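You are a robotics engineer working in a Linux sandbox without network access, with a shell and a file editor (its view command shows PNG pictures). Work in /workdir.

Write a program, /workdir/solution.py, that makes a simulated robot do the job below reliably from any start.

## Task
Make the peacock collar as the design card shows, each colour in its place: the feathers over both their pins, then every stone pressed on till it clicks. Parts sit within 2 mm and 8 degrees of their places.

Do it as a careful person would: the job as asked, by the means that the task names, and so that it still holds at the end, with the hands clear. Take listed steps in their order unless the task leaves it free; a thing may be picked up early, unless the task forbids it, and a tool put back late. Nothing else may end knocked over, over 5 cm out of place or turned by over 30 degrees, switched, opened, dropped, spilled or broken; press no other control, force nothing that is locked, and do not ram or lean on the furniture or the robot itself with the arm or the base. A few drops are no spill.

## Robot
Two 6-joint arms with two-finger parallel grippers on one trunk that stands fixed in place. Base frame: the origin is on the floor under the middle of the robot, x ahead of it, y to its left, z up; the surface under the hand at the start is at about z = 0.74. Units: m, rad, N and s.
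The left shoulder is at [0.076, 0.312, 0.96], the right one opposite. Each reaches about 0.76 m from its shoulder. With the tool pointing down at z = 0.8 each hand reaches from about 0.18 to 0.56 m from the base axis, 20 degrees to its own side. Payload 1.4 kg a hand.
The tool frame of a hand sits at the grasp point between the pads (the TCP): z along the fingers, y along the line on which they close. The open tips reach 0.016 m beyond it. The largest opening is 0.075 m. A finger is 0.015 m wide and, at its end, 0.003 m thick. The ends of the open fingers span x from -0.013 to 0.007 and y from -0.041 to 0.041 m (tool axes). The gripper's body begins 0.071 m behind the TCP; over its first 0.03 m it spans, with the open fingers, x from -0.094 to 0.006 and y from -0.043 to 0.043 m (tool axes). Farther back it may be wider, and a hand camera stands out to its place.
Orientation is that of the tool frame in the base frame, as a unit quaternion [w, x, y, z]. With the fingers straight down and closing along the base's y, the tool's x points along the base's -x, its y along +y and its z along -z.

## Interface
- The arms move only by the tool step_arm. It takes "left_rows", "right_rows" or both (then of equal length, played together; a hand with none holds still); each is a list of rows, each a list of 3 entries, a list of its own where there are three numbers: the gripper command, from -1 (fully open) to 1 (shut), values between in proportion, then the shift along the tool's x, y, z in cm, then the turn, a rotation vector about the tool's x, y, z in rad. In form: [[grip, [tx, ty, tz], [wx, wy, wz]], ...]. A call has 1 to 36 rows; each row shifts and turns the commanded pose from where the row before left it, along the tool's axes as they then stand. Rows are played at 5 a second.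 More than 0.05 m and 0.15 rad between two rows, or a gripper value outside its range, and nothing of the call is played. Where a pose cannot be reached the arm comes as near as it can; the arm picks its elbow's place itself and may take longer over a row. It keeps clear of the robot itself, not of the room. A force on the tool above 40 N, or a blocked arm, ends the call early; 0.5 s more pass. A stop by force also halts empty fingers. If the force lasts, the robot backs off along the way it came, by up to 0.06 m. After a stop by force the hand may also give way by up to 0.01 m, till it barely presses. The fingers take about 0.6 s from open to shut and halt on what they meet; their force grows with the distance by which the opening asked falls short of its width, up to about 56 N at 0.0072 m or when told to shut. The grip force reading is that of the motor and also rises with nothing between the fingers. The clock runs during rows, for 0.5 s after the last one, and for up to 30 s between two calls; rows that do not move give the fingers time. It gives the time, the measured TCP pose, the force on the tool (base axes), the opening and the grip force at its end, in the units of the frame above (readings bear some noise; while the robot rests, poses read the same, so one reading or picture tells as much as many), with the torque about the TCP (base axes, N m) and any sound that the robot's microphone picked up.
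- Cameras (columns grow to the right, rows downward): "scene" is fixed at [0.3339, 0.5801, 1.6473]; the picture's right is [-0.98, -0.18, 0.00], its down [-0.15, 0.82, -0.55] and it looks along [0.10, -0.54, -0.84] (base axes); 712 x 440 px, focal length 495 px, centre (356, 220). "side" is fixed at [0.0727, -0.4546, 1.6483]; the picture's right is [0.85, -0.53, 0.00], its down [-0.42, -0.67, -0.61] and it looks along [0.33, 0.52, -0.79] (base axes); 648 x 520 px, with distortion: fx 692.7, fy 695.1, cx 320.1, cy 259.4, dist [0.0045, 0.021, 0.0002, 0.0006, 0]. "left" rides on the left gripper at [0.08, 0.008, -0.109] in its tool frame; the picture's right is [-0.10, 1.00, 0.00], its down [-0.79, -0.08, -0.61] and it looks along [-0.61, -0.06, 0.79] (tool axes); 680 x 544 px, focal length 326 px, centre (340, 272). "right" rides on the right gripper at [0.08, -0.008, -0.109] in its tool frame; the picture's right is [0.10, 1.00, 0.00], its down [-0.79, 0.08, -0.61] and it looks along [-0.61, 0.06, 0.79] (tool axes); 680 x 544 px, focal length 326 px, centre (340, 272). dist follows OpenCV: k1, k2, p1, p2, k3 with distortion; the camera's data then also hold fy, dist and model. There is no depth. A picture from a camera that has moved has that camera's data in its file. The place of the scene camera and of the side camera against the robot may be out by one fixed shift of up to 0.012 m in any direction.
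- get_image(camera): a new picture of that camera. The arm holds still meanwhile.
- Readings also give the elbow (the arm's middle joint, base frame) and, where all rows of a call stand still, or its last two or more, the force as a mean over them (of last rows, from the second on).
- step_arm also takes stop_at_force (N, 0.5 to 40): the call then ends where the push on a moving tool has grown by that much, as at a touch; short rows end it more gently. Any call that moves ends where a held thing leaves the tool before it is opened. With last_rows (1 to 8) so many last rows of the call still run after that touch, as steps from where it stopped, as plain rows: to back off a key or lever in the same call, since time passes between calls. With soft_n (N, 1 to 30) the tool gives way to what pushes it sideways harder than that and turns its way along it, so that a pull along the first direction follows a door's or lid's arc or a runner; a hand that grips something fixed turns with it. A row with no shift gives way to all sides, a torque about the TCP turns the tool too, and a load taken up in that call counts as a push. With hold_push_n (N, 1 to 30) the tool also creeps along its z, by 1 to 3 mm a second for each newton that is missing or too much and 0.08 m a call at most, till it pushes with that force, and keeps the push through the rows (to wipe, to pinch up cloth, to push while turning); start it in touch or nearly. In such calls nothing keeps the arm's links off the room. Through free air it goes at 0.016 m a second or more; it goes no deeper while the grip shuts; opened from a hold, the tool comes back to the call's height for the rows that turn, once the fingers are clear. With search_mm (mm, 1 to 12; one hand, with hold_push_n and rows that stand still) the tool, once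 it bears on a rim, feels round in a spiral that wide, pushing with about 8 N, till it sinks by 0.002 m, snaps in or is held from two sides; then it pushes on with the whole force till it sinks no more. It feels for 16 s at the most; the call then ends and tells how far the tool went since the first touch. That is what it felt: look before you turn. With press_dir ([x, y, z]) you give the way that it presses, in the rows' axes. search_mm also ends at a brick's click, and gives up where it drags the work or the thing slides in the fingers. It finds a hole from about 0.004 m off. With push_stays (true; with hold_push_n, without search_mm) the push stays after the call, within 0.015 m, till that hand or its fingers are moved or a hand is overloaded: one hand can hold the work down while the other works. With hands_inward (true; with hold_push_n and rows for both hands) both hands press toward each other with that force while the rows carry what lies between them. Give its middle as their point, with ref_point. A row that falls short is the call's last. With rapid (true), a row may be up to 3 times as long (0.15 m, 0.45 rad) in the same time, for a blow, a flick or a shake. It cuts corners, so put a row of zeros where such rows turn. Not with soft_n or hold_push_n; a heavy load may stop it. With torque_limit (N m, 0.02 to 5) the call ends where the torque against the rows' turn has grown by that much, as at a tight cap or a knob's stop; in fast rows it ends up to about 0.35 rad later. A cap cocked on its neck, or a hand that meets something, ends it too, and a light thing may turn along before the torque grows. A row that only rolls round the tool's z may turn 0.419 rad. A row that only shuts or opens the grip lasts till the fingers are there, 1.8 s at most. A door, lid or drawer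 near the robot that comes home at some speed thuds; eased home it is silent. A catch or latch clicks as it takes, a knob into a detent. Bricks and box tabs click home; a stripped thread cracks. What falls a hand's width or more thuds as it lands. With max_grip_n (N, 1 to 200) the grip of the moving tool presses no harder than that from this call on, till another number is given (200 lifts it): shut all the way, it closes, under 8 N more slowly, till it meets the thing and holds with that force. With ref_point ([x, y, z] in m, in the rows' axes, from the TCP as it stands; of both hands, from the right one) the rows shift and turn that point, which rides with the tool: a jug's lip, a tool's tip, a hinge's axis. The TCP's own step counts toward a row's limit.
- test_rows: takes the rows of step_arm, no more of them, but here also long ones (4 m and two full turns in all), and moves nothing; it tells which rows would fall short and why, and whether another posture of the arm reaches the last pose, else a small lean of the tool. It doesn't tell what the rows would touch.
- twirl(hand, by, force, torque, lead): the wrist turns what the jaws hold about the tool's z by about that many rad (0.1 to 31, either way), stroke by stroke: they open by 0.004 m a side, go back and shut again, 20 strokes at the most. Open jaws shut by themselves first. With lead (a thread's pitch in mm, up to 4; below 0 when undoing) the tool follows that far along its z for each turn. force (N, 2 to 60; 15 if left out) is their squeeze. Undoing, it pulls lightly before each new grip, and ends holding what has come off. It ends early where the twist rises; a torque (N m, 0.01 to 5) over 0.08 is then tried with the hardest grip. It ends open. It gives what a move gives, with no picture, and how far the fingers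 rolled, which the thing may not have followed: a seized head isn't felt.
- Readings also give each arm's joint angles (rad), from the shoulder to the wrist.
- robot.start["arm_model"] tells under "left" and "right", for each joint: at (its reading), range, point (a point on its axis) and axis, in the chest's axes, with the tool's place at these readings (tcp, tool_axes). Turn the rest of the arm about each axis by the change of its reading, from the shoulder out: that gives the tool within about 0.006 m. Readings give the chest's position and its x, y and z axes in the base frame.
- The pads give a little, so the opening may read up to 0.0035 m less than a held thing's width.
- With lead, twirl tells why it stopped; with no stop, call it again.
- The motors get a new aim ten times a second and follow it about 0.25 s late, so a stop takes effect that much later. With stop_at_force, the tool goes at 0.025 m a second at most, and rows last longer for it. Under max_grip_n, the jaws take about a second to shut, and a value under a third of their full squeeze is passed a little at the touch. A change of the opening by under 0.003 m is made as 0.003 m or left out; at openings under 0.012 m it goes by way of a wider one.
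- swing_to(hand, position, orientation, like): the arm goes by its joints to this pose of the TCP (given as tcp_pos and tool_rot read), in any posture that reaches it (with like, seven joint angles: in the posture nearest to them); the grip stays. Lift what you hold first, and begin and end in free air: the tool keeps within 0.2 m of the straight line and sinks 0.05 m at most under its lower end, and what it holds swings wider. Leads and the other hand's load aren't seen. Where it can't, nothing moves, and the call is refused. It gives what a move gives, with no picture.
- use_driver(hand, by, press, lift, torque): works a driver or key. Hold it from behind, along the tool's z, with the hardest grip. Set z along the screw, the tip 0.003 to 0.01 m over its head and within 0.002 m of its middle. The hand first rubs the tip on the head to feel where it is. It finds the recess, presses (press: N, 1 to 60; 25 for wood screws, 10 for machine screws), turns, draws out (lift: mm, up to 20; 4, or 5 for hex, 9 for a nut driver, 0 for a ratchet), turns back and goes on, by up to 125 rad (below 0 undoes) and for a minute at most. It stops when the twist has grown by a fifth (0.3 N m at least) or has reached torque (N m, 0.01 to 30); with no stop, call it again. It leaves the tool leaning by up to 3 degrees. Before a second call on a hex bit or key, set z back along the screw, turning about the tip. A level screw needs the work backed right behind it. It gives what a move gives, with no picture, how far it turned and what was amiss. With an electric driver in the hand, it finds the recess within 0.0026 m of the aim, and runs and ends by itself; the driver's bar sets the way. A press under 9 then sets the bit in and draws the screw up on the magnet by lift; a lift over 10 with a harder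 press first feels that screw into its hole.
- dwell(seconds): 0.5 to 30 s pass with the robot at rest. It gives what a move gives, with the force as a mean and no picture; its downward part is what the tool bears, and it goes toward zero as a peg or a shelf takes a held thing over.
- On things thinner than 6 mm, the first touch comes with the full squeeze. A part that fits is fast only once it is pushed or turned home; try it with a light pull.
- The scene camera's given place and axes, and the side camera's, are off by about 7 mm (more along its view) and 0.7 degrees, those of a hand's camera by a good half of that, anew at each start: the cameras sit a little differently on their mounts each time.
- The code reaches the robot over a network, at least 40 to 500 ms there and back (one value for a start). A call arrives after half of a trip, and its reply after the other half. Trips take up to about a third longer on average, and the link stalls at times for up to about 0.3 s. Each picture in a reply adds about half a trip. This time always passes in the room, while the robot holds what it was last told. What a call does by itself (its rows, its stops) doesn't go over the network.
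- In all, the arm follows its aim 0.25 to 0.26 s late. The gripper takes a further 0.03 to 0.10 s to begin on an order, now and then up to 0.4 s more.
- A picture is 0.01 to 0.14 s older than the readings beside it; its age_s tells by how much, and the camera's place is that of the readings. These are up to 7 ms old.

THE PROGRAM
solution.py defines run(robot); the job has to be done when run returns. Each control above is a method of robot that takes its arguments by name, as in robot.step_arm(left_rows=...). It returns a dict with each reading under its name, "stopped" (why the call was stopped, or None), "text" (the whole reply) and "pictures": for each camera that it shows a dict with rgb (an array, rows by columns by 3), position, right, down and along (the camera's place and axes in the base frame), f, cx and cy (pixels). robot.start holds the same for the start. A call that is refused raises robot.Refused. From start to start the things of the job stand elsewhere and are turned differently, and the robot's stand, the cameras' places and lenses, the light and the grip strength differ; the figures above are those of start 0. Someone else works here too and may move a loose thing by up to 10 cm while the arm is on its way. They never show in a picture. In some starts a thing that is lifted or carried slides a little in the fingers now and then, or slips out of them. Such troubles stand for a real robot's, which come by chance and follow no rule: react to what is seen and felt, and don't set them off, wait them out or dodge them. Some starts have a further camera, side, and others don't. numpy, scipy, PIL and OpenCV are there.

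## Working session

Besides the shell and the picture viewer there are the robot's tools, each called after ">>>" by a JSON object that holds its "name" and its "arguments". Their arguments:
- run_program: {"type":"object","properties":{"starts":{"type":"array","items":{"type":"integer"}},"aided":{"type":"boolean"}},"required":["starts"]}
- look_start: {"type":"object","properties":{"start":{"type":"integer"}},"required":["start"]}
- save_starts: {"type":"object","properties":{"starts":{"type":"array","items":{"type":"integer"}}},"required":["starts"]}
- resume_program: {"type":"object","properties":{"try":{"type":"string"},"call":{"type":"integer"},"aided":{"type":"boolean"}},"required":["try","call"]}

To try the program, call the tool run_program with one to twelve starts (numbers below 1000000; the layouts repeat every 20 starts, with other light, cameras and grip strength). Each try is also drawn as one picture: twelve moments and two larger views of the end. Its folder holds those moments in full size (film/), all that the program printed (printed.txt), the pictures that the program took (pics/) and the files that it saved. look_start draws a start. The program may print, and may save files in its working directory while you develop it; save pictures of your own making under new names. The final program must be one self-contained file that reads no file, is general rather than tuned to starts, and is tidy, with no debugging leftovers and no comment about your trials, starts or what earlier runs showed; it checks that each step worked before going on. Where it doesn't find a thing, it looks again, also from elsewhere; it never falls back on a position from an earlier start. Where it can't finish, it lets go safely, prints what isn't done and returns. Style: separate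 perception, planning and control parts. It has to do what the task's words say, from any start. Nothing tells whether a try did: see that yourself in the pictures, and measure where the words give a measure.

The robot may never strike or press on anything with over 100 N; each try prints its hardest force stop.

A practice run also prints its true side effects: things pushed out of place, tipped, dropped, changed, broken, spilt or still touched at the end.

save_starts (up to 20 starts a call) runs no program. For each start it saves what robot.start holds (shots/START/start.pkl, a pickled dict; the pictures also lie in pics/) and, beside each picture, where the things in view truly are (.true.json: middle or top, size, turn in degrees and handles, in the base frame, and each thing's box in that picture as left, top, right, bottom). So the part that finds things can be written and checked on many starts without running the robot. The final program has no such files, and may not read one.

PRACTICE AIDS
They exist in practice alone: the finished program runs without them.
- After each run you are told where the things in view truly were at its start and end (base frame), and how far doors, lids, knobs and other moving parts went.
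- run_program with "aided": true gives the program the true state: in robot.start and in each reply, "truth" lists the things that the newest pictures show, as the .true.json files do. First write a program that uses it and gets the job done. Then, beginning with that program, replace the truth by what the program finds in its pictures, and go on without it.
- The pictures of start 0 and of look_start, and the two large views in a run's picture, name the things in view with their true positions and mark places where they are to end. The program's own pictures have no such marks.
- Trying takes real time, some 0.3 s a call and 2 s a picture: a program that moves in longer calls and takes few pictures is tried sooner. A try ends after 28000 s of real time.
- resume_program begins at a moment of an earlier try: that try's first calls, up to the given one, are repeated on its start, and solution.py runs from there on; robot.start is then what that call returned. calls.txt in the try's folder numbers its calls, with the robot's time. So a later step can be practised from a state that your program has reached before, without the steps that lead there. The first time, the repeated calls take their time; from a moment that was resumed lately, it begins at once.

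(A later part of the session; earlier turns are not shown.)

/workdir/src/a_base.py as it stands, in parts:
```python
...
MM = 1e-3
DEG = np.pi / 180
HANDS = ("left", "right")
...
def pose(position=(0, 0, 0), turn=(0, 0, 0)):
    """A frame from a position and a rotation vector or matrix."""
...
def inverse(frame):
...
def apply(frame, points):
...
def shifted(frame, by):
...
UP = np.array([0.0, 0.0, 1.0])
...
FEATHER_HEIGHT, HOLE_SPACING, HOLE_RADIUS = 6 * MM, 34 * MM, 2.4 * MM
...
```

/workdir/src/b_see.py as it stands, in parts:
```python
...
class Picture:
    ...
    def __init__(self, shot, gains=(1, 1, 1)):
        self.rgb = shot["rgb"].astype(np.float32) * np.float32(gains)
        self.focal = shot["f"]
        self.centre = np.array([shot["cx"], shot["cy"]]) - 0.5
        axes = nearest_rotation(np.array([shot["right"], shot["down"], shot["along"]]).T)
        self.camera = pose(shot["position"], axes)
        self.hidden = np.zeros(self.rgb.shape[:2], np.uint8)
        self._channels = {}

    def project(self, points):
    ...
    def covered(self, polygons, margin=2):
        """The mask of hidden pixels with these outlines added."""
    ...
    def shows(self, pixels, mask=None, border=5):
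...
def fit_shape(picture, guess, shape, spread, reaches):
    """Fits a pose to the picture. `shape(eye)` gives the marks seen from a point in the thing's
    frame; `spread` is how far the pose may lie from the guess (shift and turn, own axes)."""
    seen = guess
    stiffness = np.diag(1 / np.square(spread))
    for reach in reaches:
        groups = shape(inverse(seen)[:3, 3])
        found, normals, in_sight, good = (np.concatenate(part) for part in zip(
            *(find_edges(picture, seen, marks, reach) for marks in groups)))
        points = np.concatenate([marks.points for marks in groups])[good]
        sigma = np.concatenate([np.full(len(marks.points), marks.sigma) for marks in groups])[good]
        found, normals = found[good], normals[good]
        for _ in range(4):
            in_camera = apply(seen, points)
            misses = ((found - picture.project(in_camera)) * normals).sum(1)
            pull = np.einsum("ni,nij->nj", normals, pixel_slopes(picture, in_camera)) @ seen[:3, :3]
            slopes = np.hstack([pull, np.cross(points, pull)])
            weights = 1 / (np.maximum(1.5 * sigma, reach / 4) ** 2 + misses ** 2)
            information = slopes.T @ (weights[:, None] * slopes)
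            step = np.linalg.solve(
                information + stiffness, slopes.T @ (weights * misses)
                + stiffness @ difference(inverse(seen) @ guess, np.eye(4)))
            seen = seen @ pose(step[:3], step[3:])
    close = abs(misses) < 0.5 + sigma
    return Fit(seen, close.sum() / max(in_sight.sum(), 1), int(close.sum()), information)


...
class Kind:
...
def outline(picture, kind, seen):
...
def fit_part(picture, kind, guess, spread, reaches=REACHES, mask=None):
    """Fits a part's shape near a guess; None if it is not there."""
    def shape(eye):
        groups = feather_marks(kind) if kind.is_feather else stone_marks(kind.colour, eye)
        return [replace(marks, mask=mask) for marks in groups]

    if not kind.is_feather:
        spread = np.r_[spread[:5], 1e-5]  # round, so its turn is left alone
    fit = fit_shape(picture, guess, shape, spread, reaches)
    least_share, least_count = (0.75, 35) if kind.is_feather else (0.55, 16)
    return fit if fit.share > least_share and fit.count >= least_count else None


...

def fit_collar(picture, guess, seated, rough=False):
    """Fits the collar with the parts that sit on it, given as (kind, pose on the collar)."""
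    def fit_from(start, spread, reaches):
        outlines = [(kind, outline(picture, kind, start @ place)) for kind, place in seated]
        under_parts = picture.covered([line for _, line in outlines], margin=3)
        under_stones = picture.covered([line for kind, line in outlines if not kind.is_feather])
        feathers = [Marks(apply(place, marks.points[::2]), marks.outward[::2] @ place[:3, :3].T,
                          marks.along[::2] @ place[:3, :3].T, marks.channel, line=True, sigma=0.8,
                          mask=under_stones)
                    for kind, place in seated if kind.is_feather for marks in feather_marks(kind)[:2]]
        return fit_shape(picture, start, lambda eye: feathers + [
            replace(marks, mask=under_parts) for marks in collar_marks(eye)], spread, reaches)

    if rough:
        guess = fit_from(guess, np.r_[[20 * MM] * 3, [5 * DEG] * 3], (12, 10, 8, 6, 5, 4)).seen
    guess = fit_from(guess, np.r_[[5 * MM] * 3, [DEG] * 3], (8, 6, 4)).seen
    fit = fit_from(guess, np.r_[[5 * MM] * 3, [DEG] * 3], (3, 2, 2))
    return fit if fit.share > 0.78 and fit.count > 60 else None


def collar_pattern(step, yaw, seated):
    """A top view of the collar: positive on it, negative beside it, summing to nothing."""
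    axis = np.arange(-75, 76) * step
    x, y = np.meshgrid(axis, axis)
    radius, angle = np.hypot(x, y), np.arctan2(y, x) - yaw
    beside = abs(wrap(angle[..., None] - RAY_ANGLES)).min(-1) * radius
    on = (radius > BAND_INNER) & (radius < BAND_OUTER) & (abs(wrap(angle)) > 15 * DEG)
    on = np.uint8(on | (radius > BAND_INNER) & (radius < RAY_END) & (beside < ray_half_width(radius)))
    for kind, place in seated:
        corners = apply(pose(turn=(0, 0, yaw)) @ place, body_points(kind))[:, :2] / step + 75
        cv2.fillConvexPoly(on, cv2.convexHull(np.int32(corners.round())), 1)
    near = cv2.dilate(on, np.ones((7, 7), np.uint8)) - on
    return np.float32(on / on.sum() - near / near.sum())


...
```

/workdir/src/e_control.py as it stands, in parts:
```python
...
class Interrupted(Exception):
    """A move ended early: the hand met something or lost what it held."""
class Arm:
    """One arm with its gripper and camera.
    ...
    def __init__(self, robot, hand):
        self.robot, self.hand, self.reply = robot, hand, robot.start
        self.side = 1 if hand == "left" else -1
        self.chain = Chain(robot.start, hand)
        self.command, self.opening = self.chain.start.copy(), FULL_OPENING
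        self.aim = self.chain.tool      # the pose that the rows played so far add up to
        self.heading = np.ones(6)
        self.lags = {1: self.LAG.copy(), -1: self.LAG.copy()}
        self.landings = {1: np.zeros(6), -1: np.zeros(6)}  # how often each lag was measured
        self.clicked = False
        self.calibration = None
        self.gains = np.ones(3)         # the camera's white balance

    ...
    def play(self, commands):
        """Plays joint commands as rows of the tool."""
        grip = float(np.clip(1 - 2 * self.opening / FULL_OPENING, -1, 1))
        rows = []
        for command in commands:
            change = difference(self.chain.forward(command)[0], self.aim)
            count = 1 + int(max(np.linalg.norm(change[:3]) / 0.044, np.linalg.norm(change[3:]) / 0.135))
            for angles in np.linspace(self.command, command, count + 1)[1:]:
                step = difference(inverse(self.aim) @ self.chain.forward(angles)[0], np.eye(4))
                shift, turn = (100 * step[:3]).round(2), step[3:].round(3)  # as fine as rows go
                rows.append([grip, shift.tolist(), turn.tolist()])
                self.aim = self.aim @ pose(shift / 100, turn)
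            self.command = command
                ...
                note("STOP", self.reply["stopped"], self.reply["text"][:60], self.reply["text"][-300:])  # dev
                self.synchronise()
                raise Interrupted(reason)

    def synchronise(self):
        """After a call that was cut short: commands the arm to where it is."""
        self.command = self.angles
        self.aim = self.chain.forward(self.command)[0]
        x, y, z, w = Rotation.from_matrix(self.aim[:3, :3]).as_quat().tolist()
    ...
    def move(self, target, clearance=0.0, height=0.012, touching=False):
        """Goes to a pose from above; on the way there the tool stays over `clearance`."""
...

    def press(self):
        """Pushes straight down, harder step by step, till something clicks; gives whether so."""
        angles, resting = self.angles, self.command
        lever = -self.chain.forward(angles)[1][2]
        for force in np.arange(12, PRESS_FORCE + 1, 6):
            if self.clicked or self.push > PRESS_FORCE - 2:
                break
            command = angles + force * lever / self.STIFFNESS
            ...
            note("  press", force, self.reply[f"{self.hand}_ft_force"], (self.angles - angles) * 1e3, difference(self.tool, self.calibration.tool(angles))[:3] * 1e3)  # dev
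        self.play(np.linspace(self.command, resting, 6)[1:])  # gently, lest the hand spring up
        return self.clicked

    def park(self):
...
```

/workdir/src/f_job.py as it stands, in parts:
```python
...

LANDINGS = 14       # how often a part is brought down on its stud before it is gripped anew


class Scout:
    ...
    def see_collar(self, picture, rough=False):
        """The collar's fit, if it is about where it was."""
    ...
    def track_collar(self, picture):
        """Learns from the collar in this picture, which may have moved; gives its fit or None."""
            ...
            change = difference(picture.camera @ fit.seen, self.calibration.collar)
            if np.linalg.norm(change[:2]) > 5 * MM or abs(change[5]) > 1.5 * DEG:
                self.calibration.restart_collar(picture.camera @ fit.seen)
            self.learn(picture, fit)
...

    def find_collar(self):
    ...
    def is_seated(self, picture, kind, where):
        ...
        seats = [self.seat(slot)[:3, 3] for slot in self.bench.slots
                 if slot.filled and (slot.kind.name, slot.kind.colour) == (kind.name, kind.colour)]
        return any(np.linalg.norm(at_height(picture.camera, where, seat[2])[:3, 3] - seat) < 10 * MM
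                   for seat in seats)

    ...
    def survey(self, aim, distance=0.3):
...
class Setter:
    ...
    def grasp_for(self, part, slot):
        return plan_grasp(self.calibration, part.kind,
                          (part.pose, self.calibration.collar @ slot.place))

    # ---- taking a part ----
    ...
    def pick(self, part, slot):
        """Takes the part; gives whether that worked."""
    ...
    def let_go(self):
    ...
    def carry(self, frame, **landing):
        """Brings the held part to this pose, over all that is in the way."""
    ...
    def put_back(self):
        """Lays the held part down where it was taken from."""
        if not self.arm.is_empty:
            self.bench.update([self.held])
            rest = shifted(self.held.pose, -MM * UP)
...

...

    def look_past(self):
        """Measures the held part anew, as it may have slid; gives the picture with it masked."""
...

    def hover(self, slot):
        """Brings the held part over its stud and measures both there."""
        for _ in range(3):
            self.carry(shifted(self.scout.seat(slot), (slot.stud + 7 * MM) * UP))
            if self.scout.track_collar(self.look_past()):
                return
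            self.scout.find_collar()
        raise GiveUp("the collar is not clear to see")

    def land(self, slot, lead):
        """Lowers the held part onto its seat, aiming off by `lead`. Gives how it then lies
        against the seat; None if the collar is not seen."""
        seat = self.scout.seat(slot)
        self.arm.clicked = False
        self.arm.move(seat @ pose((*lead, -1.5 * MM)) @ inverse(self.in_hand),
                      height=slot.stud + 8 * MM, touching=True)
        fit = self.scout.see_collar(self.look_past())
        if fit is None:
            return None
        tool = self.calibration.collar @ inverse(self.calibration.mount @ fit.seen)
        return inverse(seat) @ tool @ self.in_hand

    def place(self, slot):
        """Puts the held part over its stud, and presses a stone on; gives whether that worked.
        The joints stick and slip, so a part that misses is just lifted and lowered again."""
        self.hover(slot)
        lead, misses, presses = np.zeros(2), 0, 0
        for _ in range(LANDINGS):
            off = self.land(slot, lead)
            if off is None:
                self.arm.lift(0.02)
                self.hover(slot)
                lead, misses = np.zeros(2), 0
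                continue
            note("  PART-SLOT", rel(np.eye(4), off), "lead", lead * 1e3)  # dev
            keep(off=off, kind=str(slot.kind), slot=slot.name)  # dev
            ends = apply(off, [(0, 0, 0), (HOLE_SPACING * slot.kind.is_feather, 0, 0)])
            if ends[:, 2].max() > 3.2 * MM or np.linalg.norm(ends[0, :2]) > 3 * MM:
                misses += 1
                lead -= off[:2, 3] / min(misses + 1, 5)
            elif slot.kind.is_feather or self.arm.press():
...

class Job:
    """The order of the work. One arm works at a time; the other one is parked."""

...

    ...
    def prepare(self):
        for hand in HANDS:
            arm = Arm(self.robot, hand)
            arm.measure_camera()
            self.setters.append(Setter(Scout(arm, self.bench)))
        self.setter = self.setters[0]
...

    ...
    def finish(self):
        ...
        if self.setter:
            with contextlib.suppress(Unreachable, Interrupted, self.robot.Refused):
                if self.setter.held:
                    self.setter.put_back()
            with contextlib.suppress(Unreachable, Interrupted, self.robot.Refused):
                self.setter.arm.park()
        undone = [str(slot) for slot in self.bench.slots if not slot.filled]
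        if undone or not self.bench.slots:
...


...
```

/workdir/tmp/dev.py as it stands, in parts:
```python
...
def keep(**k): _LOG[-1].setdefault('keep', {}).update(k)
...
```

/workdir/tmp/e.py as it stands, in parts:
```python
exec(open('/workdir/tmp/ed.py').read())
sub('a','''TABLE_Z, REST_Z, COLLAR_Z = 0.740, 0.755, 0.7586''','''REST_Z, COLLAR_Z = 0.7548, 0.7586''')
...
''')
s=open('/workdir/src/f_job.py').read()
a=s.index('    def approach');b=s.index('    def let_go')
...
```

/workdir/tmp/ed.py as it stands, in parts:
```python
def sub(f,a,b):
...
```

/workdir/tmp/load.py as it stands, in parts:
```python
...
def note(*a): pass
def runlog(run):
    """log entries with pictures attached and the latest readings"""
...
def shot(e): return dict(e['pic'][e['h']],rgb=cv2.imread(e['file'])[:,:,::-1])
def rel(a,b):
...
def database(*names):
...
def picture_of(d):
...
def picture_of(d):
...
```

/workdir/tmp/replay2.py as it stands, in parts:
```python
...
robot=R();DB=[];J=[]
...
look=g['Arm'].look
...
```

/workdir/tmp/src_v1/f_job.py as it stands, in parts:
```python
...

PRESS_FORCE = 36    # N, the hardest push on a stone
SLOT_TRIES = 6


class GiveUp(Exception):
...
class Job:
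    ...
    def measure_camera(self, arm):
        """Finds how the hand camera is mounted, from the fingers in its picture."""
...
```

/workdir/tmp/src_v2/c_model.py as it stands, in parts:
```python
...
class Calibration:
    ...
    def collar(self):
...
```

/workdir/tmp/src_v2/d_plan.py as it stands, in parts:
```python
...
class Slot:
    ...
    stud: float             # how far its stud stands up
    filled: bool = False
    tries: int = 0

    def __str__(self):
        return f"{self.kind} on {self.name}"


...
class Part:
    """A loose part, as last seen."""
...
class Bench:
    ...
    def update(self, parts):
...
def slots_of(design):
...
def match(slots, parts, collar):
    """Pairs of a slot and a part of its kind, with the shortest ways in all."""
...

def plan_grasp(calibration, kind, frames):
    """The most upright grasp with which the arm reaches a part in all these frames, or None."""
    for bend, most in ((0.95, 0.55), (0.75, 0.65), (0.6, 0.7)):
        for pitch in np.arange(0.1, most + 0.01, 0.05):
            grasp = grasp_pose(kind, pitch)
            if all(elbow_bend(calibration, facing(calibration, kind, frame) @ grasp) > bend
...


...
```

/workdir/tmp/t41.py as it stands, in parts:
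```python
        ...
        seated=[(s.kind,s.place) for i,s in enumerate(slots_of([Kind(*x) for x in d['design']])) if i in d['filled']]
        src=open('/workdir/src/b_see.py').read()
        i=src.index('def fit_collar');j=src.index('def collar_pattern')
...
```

View /workdir/tmp/a.png

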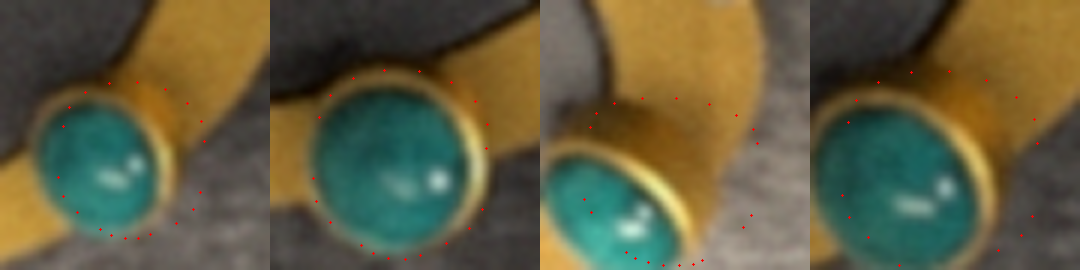

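View /workdir/tmp/b.png

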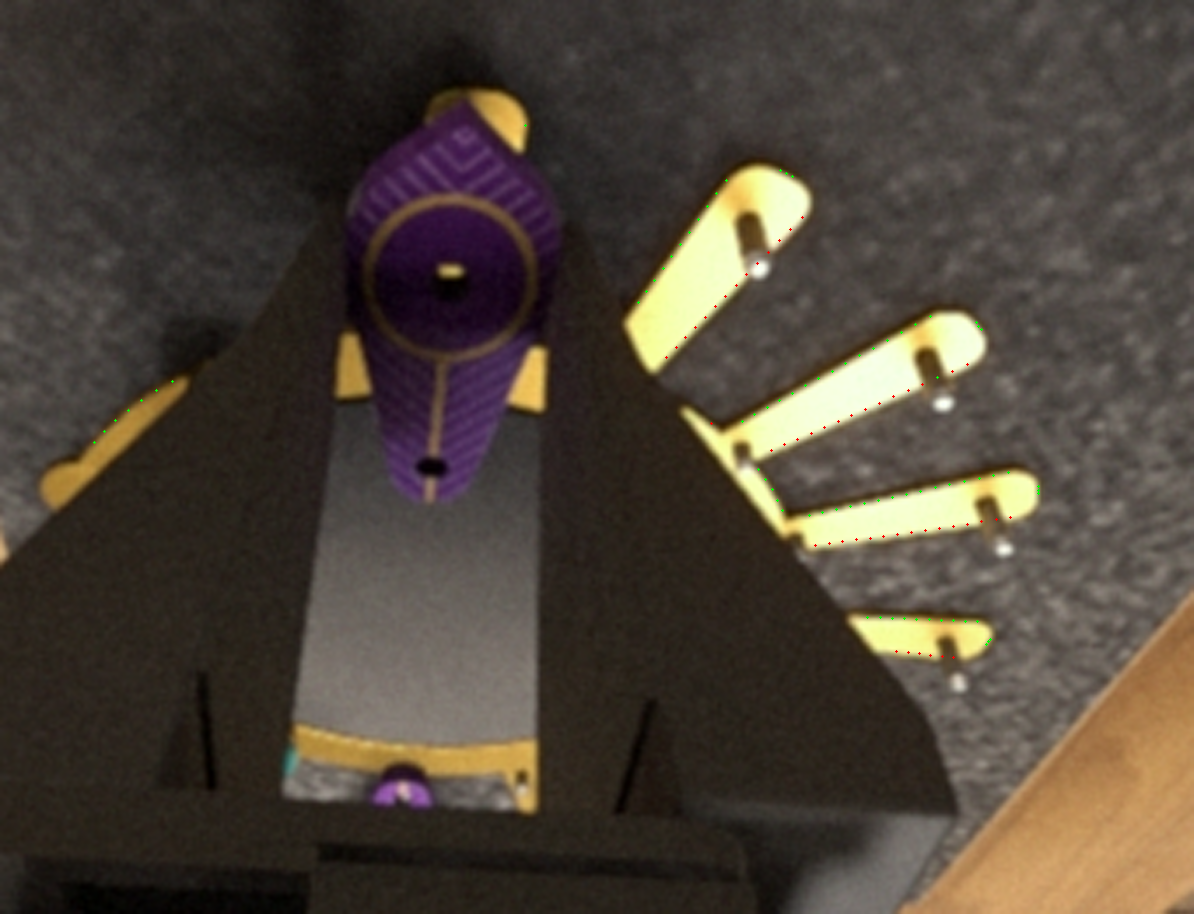

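```bash
cd /workdir && grep -h HEARD runs/01[1-9]_start*/notes.txt | sed 's/.*HEARD//' | sort | uniq -c; python3 - <<'E'
import re,glob,numpy as np
np.set_printoptions(suppress=True,precision=2,linewidth=200)
H=[];Ld=[];prev=''
from collections import Counter
ph=Counter()
for f in sorted(glob.glob('/workdir/runs/018_start*/notes.txt')):
    L=open(f).read().split('\n')
    for i,l in enumerate(L):
        m=re.match(r'\[\d+\]\s+collar ([\d.]+) (\d+) \[(.*)\]',l)
        if m and 'held' in L[i-1]:
            v=[float(m[1]),int(m[2])]+[float(x) for x in m[3].split()]
            (Ld if 'PART-SLOT' in L[i+1] else H).append(v)
        if 'HEARD' in l: ph[L[i+1].split()[1]+' '+(L[i+1].split()[2] if 'press' in L[i+1] else '')]+=1
for n,A in (('hover',H),('land',Ld)):
    A=np.array(A);print(n,len(A));
    print(' share',np.percentile(A[:,0],[0,1,5,50]),'count',np.percentile(A[:,1],[0,1,5,50]))
    print(' xy',np.percentile(np.hypot(A[:,2],A[:,3]),[50,90,99,100]),'yaw',np.percentile(abs(A[:,7]),[50,90,99,100]))
print(ph)
E
```

```text
      4  pop
    185  snap
hover 229
 share [0.88 0.9  0.92 0.98] count [ 83.    91.12 110.2  206.  ]
 xy [0.86 1.63 2.98 3.94] yaw [0.2  0.5  0.94 1.  ]
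land 311
 share [0.78 0.88 0.9  0.98] count [ 61.   68.1  84.  179. ]
 xy [0.64 1.17 2.09 2.83] yaw [0.1  0.5  1.09 1.3 ]
Counter({'press 18': 107, 'press 12': 11, 'press 24': 3, 'move ': 1})
```

```bash
cd /workdir && for f in runs/01[1-9]_start*/notes.txt; do echo -n "$(dirname $f | cut -c6-): "; grep -A1 "HEARD snap" $f | grep -v HEARD | grep -v '^--' | awk '{ if ($2=="press") printf "%s(%s) ", $3, $6; else printf "%s ", $2}' | tr -d '],'; echo " | no-snap 36: $(grep -c 'press 36' $f)"; done; python3 - <<'E'
exec(open('/workdir/tmp/load.py').read())
L=runlog('019:28')
for e in L[138:142]:
    print(e['n'],e['name'],e['args'].get('left_rows'),e['r'].get('left_tcp_pos'),e['r'].get('left_ft_force'),e['r'].get('left_gripper_width'),e['r'].get('time_s'))
E
```

```text
011_start3: 18(15.8) 18(15.6) 18(14.0) 18(14.4) 18(17.4) 18(16.8) 18(13.0) 18(15.9) 18(16.6) 18(11.9) 18(14.4)  | no-snap 36: 0
012_start0: 18(19.3) 18(15.3) 18(16.3) 18(16.2)  | no-snap 36: 0
012_start1: 18(14.5) 18(15.9) 18(15.0) 18(17.4) 18(20.0) 18(16.5) 12(13.4) 18(16.4) 18(14.3) 18(15.7)  | no-snap 36: 1
012_start12:  | no-snap 36: 0
012_start2: 18(13.1) 18(12.8) 24(20.6) 12(10.8) 18(15.8) 18(16.4) 18(14.6) 18(14.9) 18(14.3) 18(16.1)  | no-snap 36: 0
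012_start4: 24(18.6) 24(20.1) 24(20.8) 18(12.5) 24(18.2) 18(16.5) 18(18.4) 18(20.9) 12(14.3) 12(12.1) 12(10.8)  | no-snap 36: 1
012_start5:  | no-snap 36: 0
013_start3:  | no-snap 36: 0
013_start5: 18(15.5)  | no-snap 36: 0
014_start2:  | no-snap 36: 0
014_start5:  | no-snap 36: 0
015_start5:  | no-snap 36: 0
016_start20:  | no-snap 36: 0
016_start21: 18(15.7) 18(18.0) -> 18(17.6) 18(15.8) 18(18.3) 18(17.5) 18(14.8) 18(17.1) 18(15.2) 18(15.0)  | no-snap 36: 0
018_start26: 18(15.1) 18(14.7) 18(16.4) 18(16.0) 18(16.8) 18(16.1) 18(16.3) 18(15.3) 18(16.0) 18(18.8) 18(15.9)  | no-snap 36: 0
018_start27: 18(15.2) 24(23.0) 18(12.8) 18(15.0) 18(17.1) 18(17.9) 18(16.4) 18(17.3) 18(16.3) 18(18.2) 18(16.6)  | no-snap 36: 2
018_start28: 18(15.4) 18(13.2) 18(13.1) 24(20.4) 18(14.1) 18(15.9) 18(17.2) 18(16.8) 18(17.9) 18(18.3)  | no-snap 36: 0
018_start29: 18(16.1) 24(20.3) 18(13.9) 18(14.1) 18(14.6) 18(16.2) 18(18.0) 18(15.5) 18(16.6) 18(16.9) 18(15.4)  | no-snap 36: 0
018_start30: 18(17.6) 18(16.1) 18(15.7) 12(13.2) 18(17.3) 18(17.9) 18(14.6) 18(16.7) 18(14.6) 18(14.5) 18(14.4) 18(13.2)  | no-snap 36: 2
018_start31: 18(17.2) 18(13.1) 18(14.9) 18(18.0) 18(13.2) 18(17.0) 18(16.7) 18(17.5) 18(17.8) 18(16.5) 12(9.3)  | no-snap 36: 0
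018_start32:  | no-snap 36: 0
018_start33: 18(15.5) 18(17.5) 12(13.4) 18(16.8) 18(16.6) 18(17.2) 18(16.2) 12(12.3) 18(18.4) 12(14.1) 12(9.6)  | no-snap 36: 0
018_start34: 18(15.0) 18(15.5) 18(14.0) 18(16.6) 18(15.8) 12(11.7) 12(8.8) 18(14.3) 18(16.0) 18(16.7) 12(11.5)  | no-snap 36: 0
018_start35: 18(17.5) 18(18.8) 18(16.4) 18(15.8) 18(15.2) 18(17.5) 18(17.6) 18(18.9) 18(17.3) 18(15.2) 18(14.8)  | no-snap 36: 5
018_start36: 18(16.2) 18(14.3) 18(15.6) 18(14.5) 18(15.0) 18(16.4) 18(16.3) 18(16.5) 18(17.5) 18(19.6) 12(7.8)  | no-snap 36: 0
018_start37: 18(17.4) 18(17.6) 18(15.2) 18(15.6) 18(15.9) 18(15.9) 18(15.6) 12(12.9) 18(16.3) 18(17.3) 18(16.2)  | no-snap 36: 0
019_start28: 18(15.8) 18(12.2) STOP  | no-snap 36: 0
019_start32: 18(17.8)  | no-snap 36: 0
019_start35: 24(23.0) 24(24.6)  | no-snap 36: 0
139 step_arm [[1.0, [0.53, 0.01, 0.85], [0.0, 0.02, -0.001]], [1.0, [0.54, 0.01, 0.84], [0.0, 0.02, 0.0]], [1.0, [-0.0, 0.0, 0.0], [0.0, 0.0, 0.0]]] [0.396, -0.0084, 0.7918] [0.9, -0.7, 17.8] 0.0 212.1
140 step_arm [[1.0, [0.54, 0.01, 0.84], [-0.0, 0.02, 0.0]], [1.0, [0.54, 0.01, 0.84], [-0.0, 0.02, 0.0]], [1.0, [-0.0, 0.0, 0.0], [-0.0, -0.0, 0.0]]] [0.3961, -0.0077, 0.7907] [0.0, 0.6, 21.5] 0.0 213.3
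141 step_arm [[1.0, [0.54, 0.01, 0.84], [-0.0, 0.02, 0.0]], [1.0, [0.54, 0.01, 0.84], [-0.0, 0.02, -0.0]], [1.0, [-0.0, 0.0, -0.0], [-0.0, -0.0, -0.0]]] [0.3999, 0.0052, 0.7748] [1.4, -0.5, 3.8] 0.0 214.8
142 swing_to None [0.4006, 0.0058, 0.7752] [1.1, 0.0, 2.4] 0.0 215.6
```

```bash
cd /workdir && for s in 27 30; do echo "### $s"; awk '/^\[[0-9]+\] ==/{buf=""} {buf=buf"\n"$0} /press 36/{flag=1} /->/{if(flag)print buf; flag=0}' runs/018_start$s/notes.txt | grep -v "feather 1.0\|stone [01]\.\|move " | cut -c1-190; done
```

```text
### 27

[302] == left green stone on ray 5 try 1 from [384.4 352.4 754.6]
[306]   before grip 0.98 58 [ 0.7  0.1 -1.1] [0.  0.1 0.9 0.1 0.6 0. ]
[308]   before grip 0.98 58 [-0.5  0.4 -0.5] [-0.3 -0.   0.6 -0.1  0.6  0. ]
[309]   width 0.0152 52.7 [0.3 0.  0.5 0.  0.  0. ] pitch 0.1 elbow 1.944
[312]   held (0.92, 33, array([ 1.7, -0.2,  0.2,  0.1, -0.2,  0. ])) (0.92, 33, array([ 1.7, -0.2,  0.2,  0.1, -0.7,  0. ]))
[312]   collar 1.0 199 [-0.5 -0.7  1.5 -0.4  0.2  0.3]
[314]   held (0.95, 35, array([ 1.8, -0.1,  0.1,  0.1,  0.2, -0. ])) (0.92, 34, array([ 1.8, -0.1,  0.1,  0.1,  0.4,  0. ]))
[314]   collar 0.99 183 [-0.7  0.1  0.  -0.1  0.3 -0.2]
[314]   PART-SLOT [ 1.6  0.1 -0.9  0.3  0.  -0.1] lead [0. 0.]
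[315]   press 12 [-0.9, -0.3, 9.8] [ 0.  0.  0.  0. -2.  0.] [-0.2 -0.2  0. ]
[316]   press 18 [0.0, 0.5, 18.9] [-1.  0.  2.  0. -4.  0.] [-0.8  0.3 -0.3]
[317]   press 24 [-0.3, 1.1, 25.4] [ 0.  0.  2.  0. -2.  0.] [-0.8  0.3 -0.3]
[318]   press 30 [-0.6, 1.5, 30.2] [ 0.  0.  2.  0. -4.  0.] [-1.   0.  -0.3]
[319]   press 36 [-1.3, 1.3, 34.3] [ 0.  8.  8. -2. -4.  0.] [-3.6  2.2 -3.9]
[322]   held (0.86, 32, array([ 1.8, -0.1,  0.2,  0.1, -0.5, -0. ])) (0.89, 33, array([ 1.9, -0.1,  0.2,  0.1, -0.8,  0. ]))
[322]   collar 0.99 185 [-1.1 -1.4  0.3 -0.3  0.2 -1.1]
[322]   PART-SLOT [ 2.4  0.1 -0.8  0.4 -0.9  0.9] lead [0. 0.]
[323]   press 12 [0.0, 1.4, 10.3] [-1.  0.  2.  0. -2. -1.] [-0.6  0.6 -0.3]
[324]   press 18 [0.3, 0.6, 17.3] [ 0.  0.  2. -2. -2.  0.] [-0.5 -0.  -0.4]
[325]   press 24 [-1.2, 1.1, 24.2] [-1.  0.  2. -2. -2. -1.] [-0.2  0.2 -0.4]
[326]   press 30 [-1.1, 0.7, 30.1] [ 0. -2.  7. -4. -2. -1.] [-1.3  0.8 -0.7]
[327]   press 36 [-0.1, 1.7, 33.9] [-1.  8. 11. -2. -2.  0.] [-4.   3.5 -4.4]
[333]   collar 0.99 280 [-0.5  0.1  0.5 -0.1  0.2 -0.9]
[333]   sits? green stone on ray 5 (np.float64(0.98), 58, array([ 2.6, -0. , -3.9, -0.1, -0.4,  0. ]))
[335]   press 12 [-0.4, 0.2, 13.4] [ 0.  2.  0. -2. -1.  0.] [ 0.  -0.2 -0.7]
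[336]   HEARD snap
[336]   press 18 [0.5, 2.1, 18.2] [ 0.  2.  3. -5. -3. -2.] [-0.5 -0.1 -1.3]
[338]    -> True
### 30

[154] == right blue stone on ray 6 try 1 from [ 315.7 -273.2  754.2]
[158]   before grip 0.95 56 [-2.1 -0.3 -0. ] [ 1.6 -0.2 -0.3  0.5  0.1 -0. ]
[160]   before grip 0.97 57 [-0.4 -0.5 -0.7] [-0.5  0.1 -0.5 -0.3  0.8 -0. ]
[161]   width 0.015 53.4 [0.2 0.  0.7 0.  0.  0. ] pitch 0.1 elbow 2.307
[164]   held (0.86, 31, array([ 1.6,  0. , -0. , -0. ,  1.4, -0. ])) (0.86, 31, array([ 1.4, -0. , -0.1,  0. ,  3.5, -0. ]))
[164]   collar 0.98 238 [ 0.5  0.5  0.9  0.3 -0.   0.1]
[166]   held (0.78, 29, array([ 1.7,  0.2,  0.1, -0. ,  0.6,  0. ])) (0.76, 28, array([ 1.6,  0.2,  0.1, -0. ,  1.7, -0. ]))
[166]   collar 1.0 219 [0.  0.9 0.2 0.3 0.  0.2]
[166]   PART-SLOT [-2.  -0.3  3.1 -0.2 -0.5 -0.1] lead [0. 0.]
[167]   press 12 [1.4, 0.0, 12.5] [ 0. -2.  4. -3.  2.  0.] [-0.1 -0.6 -0.1]
[168]   press 18 [-1.0, -0.1, 19.5] [ 0.  0.  4. -3.  2.  0.] [-0.4 -0.8 -0.8]
[169]   press 24 [-1.5, -0.6, 21.6] [-1.  0.  7. -5.  3. -2.] [-0.5 -1.7 -1.3]
[170]   press 30 [-1.2, 0.1, 27.4] [ -1.   5.  16. -15.   3.  -2.] [-2.  -3.1 -4.7]
[171]   press 36 [-1.4, -1.5, 30.5] [ -1.  17.  18. -15.   5.  -2.] [-3.9 -5.4 -8.9]
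[174]   held None (0.63, 22, array([ 4.1,  0.1, -0.1, -0. ,  1.5,  0. ]))
[174]   collar 0.99 213 [-0.1  0.8 -0.1  0.2  0.   0.2]
[174]   PART-SLOT [ 1.4 -0.7 -0.6 -0.2  0.7 -0.1] lead [0. 0.]
[175]   press 12 [1.8, 0.5, 13.1] [0. 0. 1. 0. 3. 0.] [ 0.1 -0.6 -0.2]
[176]   press 18 [-0.2, -0.7, 17.0] [2. 0. 1. 0. 3. 0.] [-0.4 -0.1 -0.2]
[177]   press 24 [-0.1, -0.7, 21.5] [ 0.  2.  1. -1.  5.  0.] [ 0.2 -1.  -0.8]
[178]   press 30 [-0.1, -1.1, 28.8] [ 0.  0. 10. -5.  5.  0.] [-1.4 -2.5 -1.9]
[179]   press 36 [-1.1, 0.4, 30.1] [-1. 11. 12. -5.  7. -2.] [-2.9 -5.  -5.7]
[185]   collar 0.99 406 [-0.7 -0.6 -0.1  0.1  0.2  0.2]
[185]   sits? blue stone on ray 6 (np.float64(0.93), 55, array([ 1.6, -0.6, -1.5, -0.3,  0.1,  0. ]))
[187]   press 12 [0.2, -0.8, 9.8] [-2.  2.  0.  0.  0. -2.] [ 0.3 -0.8 -0.7]
[188]   HEARD snap
[188]   press 18 [-1.2, -0.3, 17.6] [-2.  4.  3. -4.  0. -3.] [-0.1 -1.2 -1.9]
[190]    -> True
```

```bash
cd /workdir && cat tmp/ed.py && cat > tmp/e41.py <<'E'
exec(open('/workdir/tmp/ed.py').read())
# glare
sub('b','''        self.hidden = np.zeros(self.rgb.shape[:2], np.uint8)
''','''        self.hidden = np.zeros(self.rgb.shape[:2], np.uint8)
        self.glare = cv2.dilate(np.uint8(shot["rgb"].max(-1) > 245), np.ones((5, 5), np.uint8))
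''')
sub('b','''        found, normals = found[good], normals[good]
''','''        found, normals = found[good], normals[good]
        sigma = sigma + 0.6 * ~picture.shows(found, picture.glare)  # glare spills over edges
''')
# slots, grasps
sub('d','''    filled: bool = False
    tries: int = 0
''','''    filled: bool = False
    fastened: bool = False  # a stone has clicked here
    tries: int = 0
''')
sub('d','''def plan_grasp(calibration, kind, frames):
    """The most upright grasp with which the arm reaches a part in all these frames, or None."""
    for bend, most in ((0.95, 0.55), (0.75, 0.65), (0.6, 0.7)):
        for pitch in np.arange(0.1, most + 0.01, 0.05):
''','''def plan_grasp(calibration, kind, frames, wish):
    """A grasp with which the arm reaches a part in all these frames, leaning about as wished;
    None if there is none."""
    for bend, most in ((0.95, 0.55), (0.75, 0.65), (0.6, 0.7)):
        for pitch in sorted(np.arange(0.1, most + 0.01, 0.05), key=lambda pitch: abs(pitch - wish)):
''')
# control
sub('e','''PRESS_FORCE = 36    # N, the hardest push on a stone


''','''PRESS_FORCES = (12, 18, 24, 30, 36)  # N, the steps in which a stone is pressed


''')
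sub('e','''        self.robot, self.hand, self.reply = robot, hand, robot.start
''','''        self.robot, self.hand, self.reply = robot, hand, robot.start
        self.other = None               # the other arm
''')
sub('e','''                self.synchronise()
                raise Interrupted(reason)

    def synchronise(self):
        """After a call that was cut short: commands the arm to where it is."""
        self.command = self.angles
''','''                self.synchronise(self.reply)
                self.other.synchronise(self.reply)
                raise Interrupted(reason)

    def synchronise(self, reply):
        """After a call of either arm was cut short: commands this one to where it is."""
        self.reply = reply
        self.command = self.angles
''')
sub('e','''    def press(self):
        """Pushes straight down, harder step by step, till something clicks; gives whether so."""
''','''    def press(self, forces):
        """Pushes straight down, harder step by step, till something clicks."""
''')
sub('e','''        for force in np.arange(12, PRESS_FORCE + 1, 6):
            if self.clicked or self.push > PRESS_FORCE - 2:
''','''        for force in forces:
            if self.clicked or self.push > PRESS_FORCES[-1] - 2:
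''')
sub('e','''  # gently, lest the hand spring up
        return self.clicked
''','''  # gently, lest the hand spring up
''')
s=open('/workdir/src/f_job.py').read()
i=s.index('    def hover(self, slot):');j=s.index('class Job:')
s=s[:i]+'''    def hover(self, slot):
        """Brings the held part over its stud and measures both there."""
        for _ in range(2):
            self.carry(shifted(self.scout.seat(slot), (slot.stud + 7 * MM) * UP))
            if self.scout.track_collar(self.look_past()):
                return
            self.scout.find_collar()
        raise Interrupted("the collar is not clear to see")

    def land(self, slot, lead):
        """Lowers the held part onto its seat, aiming off by `lead`. Gives how it then lies
        against the seat; None if the collar is not seen."""
        seat = self.scout.seat(slot)
        self.arm.move(seat @ pose((*lead, -1.5 * MM)) @ inverse(self.in_hand),
                      height=slot.stud + 8 * MM, touching=True)
        fit = self.scout.see_collar(self.look_past())
        if fit is None:
            return None
        tool = self.calibration.collar @ inverse(self.calibration.mount @ fit.seen)
        return inverse(seat) @ tool @ self.in_hand

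    def thread(self, slot):
        """Puts the held part over its stud; gives how high over its seat it then is, or None.
        The joints stick and slip, so a part that misses is just lifted and lowered again."""
        self.hover(slot)
        lead = np.zeros(2)
        for landing in range(1, LANDINGS + 1):
            off = self.land(slot, lead)
            if self.arm.clicked:
                return 0
            if off is None:
                return None
            note("  PART-SLOT", rel(np.eye(4), off), "lead", lead * 1e3)  # dev
            keep(off=off, kind=str(slot.kind), slot=slot.name)  # dev
            ends = apply(off, [(0, 0, 0), (HOLE_SPACING * slot.kind.is_feather, 0, 0)])
            if ends[:, 2].max() < 3.2 * MM and np.linalg.norm(ends[0, :2]) < 3 * MM:
                return ends[0, 2]
            lead -= off[:2, 3] / (landing + 1)
        return None

    def place(self, slot):
        """Lays a feather on its slot, or presses a stone on; gives whether that worked."""
        for attempt in range(3):
            height = self.thread(slot)
            if height is None:
                continue
            if not slot.kind.is_feather:
                self.arm.press(PRESS_FORCES[:2 + attempt + slot.tries])
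            if slot.kind.is_feather or self.arm.clicked:
                self.let_go()
                return True
            if height < MM:  # held too low, the fingers bear first: it has to be gripped anew
                self.bench.update([Part(slot.kind, shifted(self.scout.seat(slot), MM * UP))])
                self.let_go()
                return False
        self.put_back()
        return False

    def transfer(self, part, slot):
        """One try at filling a slot with this part."""
        arm = self.arm
        slot.tries += 1
        note("==", arm.hand, slot, "try", slot.tries, "from", part.pose[:3, 3] * 1e3)  # dev
        arm.clicked = False
        try:
            slot.filled = self.pick(part, slot) and self.place(slot)
        except (Interrupted, Unreachable) as trouble:
            note("INTERRUPTED", trouble)  # dev
            arm.look()  # dev
            slot.filled, spot = arm.clicked, arm.tool[:3, 3]
            self.put_back()
            self.scout.survey(spot, 0.22)
        slot.fastened |= arm.clicked
        note("   ->", slot.filled)  # dev


'''+s[j:]
open('/workdir/src/f_job.py','w').write(s)
sub('f','''LANDINGS = 14       # how often a part is brought down on its stud before it is gripped anew
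''','''LANDINGS = 4        # how often a part is brought down on its stud before both are measured anew
''')
sub('f','''                 if slot.filled and (slot.kind.name, slot.kind.colour) == (kind.name, kind.colour)]
''','''                 if (slot.filled or slot.fastened)
                 and (slot.kind.name, slot.kind.colour) == (kind.name, kind.colour)]
''')
sub('f','''        return plan_grasp(self.calibration, part.kind,
                          (part.pose, self.calibration.collar @ slot.place))
''','''        """Upright at first; later tries lean more, for other views of the part and the collar."""
        frames = part.pose, self.calibration.collar @ slot.place
        return plan_grasp(self.calibration, part.kind, frames, 0.1 + 0.15 * (slot.tries // 2 % 3))
''')
sub('f','''        """Lays the held part down where it was taken from."""
        if not self.arm.is_empty:
''','''        """Lays the held part down where it was taken from. A stone that has clicked is just let
        go, as it would lift the collar."""
        if self.held is None:
            return
        if not (self.arm.is_empty or self.arm.clicked):
''')
sub('f','''        for hand in HANDS:
            arm = Arm(self.robot, hand)
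            arm.measure_camera()
''','''        arms = [Arm(self.robot, hand) for hand in HANDS]
        for arm, other in zip(arms, arms[::-1]):
            arm.other = other
            arm.measure_camera()
''')
sub('f','''            with contextlib.suppress(Unreachable, Interrupted, self.robot.Refused):
                if self.setter.held:
                    self.setter.put_back()
            with contextlib.suppress(Unreachable, Interrupted, self.robot.Refused):
                self.setter.arm.park()
''','''            for step in (self.setter.put_back, self.setter.arm.park):
                with contextlib.suppress(Unreachable, Interrupted, self.robot.Refused):
                    step()
''')
sub('f','''            if np.linalg.norm(change[:2]) > 5 * MM or abs(change[5]) > 1.5 * DEG:
''','''            if np.linalg.norm(change[:2]) > 4 * MM or abs(change[5]) > DEG:
''')
E
python3 tmp/e41.py && ./build.sh && cat > tmp/t42.py <<'E'
exec(open('/workdir/tmp/load.py').read())
src=open('/workdir/src/b_see.py').read()
i=src.index('def fit_collar');j=src.index('def collar_pattern')
exec(src[i:j].replace('return fit if fit.share > 0.78 and fit.count > 60 else None','return fit'))
R=[]
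for d in database('019:35','018:35','018:27','018:30'):
    if d['held'] and d['collars'] and d['by']=='look_past':
        p=picture_of(d);k=Kind(*d['held'])
        f=d['fits'][0];p.hidden=p.covered([outline(p,k,f['seen'] if f['seen'] is not None else f['guess'])],3)
        seated=[(s.kind,s.place) for i,s in enumerate(slots_of([Kind(*x) for x in d['design']])) if i in d['filled']]
        c=d['collars'][0];g=c['guess'];fit=fit_collar(p,g,seated)
        R.append((c['share'] or 0,fit.share))
        if not c['share'] or min(c['share'],fit.share)<0.91: print(d['id'],c['share'] and round(c['share'],2),round(fit.share,2),fit.count,rel(g,fit.seen),c['share'] and rel(c['seen'],fit.seen))
print(np.percentile(R,[0,5,50],axis=0))
E
for s in 35 27 30; do [ -f tmp/db/018:$s.pkl ] || python3 tmp/replay2.py 018:$s; done; python3 tmp/t42.py
```

```text
def sub(f,a,b):
    f='/workdir/src/'+[x for x in __import__('os').listdir('/workdir/src') if x.startswith(f)][0]
    s=open(f).read(); assert s.count(a)==1,(f,s.count(a),a); open(f,'w').write(s.replace(a,b))
019:35/136 None 0.97 122 [-0.46 -1.79 -1.08  0.02  0.53 -0.24] None
019:35/140 None 0.95 110 [-0.62 -1.34 -0.9  -0.14  0.47  0.09] None
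019:35/144 None 0.97 117 [-1.95 -0.7  -1.8  -0.28  0.8   0.34] None
018:35/112 0.9 0.9 161 [-0.73  0.34  0.04  0.1  -0.    0.03] [0. 0. 0. 0. 0. 0.]
018:35/125 0.9 0.9 171 [-0.75 -0.27  1.09 -0.03  0.07 -0.1 ] [0. 0. 0. 0. 0. 0.]
018:35/127 0.9 0.9 144 [-0.47 -0.14 -0.92 -0.04  0.07  0.04] [0. 0. 0. 0. 0. 0.]
018:35/151 0.88 0.88 114 [ 0.35 -0.45  2.09  0.1  -0.02  0.01] [-0.02  0.03 -0.08 -0.04  0.03  0.02]
018:35/153 0.88 0.88 95 [ 0.3  -0.22  0.24  0.07  0.04 -0.  ] [-0.04  0.06 -0.04  0.    0.01  0.01]
018:35/339 0.91 0.91 150 [-0.9   0.27 -0.97  0.07  0.24 -0.17] [-0.   -0.01 -0.02 -0.    0.01 -0.02]
018:35/345 0.91 0.92 151 [-1.03  0.72 -0.5   0.04  0.31  0.11] [-0.01 -0.01 -0.02 -0.    0.01 -0.01]
018:35/398 0.9 0.94 154 [-0.74 -0.31 -0.8   0.    0.17 -0.14] [-0.04  0.01 -0.01  0.02  0.06  0.02]
018:35/435 0.91 0.91 156 [-0.05 -0.63 -0.38  0.05 -0.12  0.15] [ 0.    0.    0.   -0.01 -0.02 -0.  ]
018:35/441 0.88 0.9 151 [-0.83  0.2  -1.46  0.09  0.16  0.03] [-0.02  0.03  0.03  0.01 -0.01  0.04]
018:35/445 0.89 0.9 150 [-0.01  0.61 -0.87  0.07  0.13  0.08] [-0.01  0.01  0.01 -0.   -0.02  0.01]
018:35/447 0.89 0.93 154 [-0.3   0.56 -0.8   0.06  0.16 -0.03] [-0.06  0.07  0.08  0.06  0.02  0.1 ]
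018:35/449 0.89 0.91 155 [ 0.09  0.93 -0.6   0.07  0.11  0.17] [-0.06  0.06  0.07  0.05  0.02  0.11]
018:35/451 0.91 0.9 152 [-0.21  0.32 -0.84  0.07  0.12  0.13] [ 0.   -0.   -0.01 -0.01 -0.03 -0.01]
018:35/455 0.89 0.93 158 [ 0.65  0.52 -0.63  0.14  0.08 -0.45] [-0.05  0.1   0.09  0.04  0.02  0.05]
018:27/231 0.91 0.92 229 [ 1.15  0.55 -0.13  0.14 -0.03  0.34] [-0.01 -0.06  0.05 -0.01 -0.03 -0.01]
018:30/359 0.87 0.9 183 [ 0.88 -0.13  0.2   0.02 -0.02  0.17] [ 0.05 -0.03 -0.03  0.    0.03 -0.03]
018:30/361 0.88 0.87 166 [ 0.63 -0.6   0.62 -0.14 -0.12  0.03] [-0.    0.02  0.01 -0.   -0.01  0.01]
[[0.   0.87]
 [0.89 0.9 ]
 [0.98 0.98]]
```

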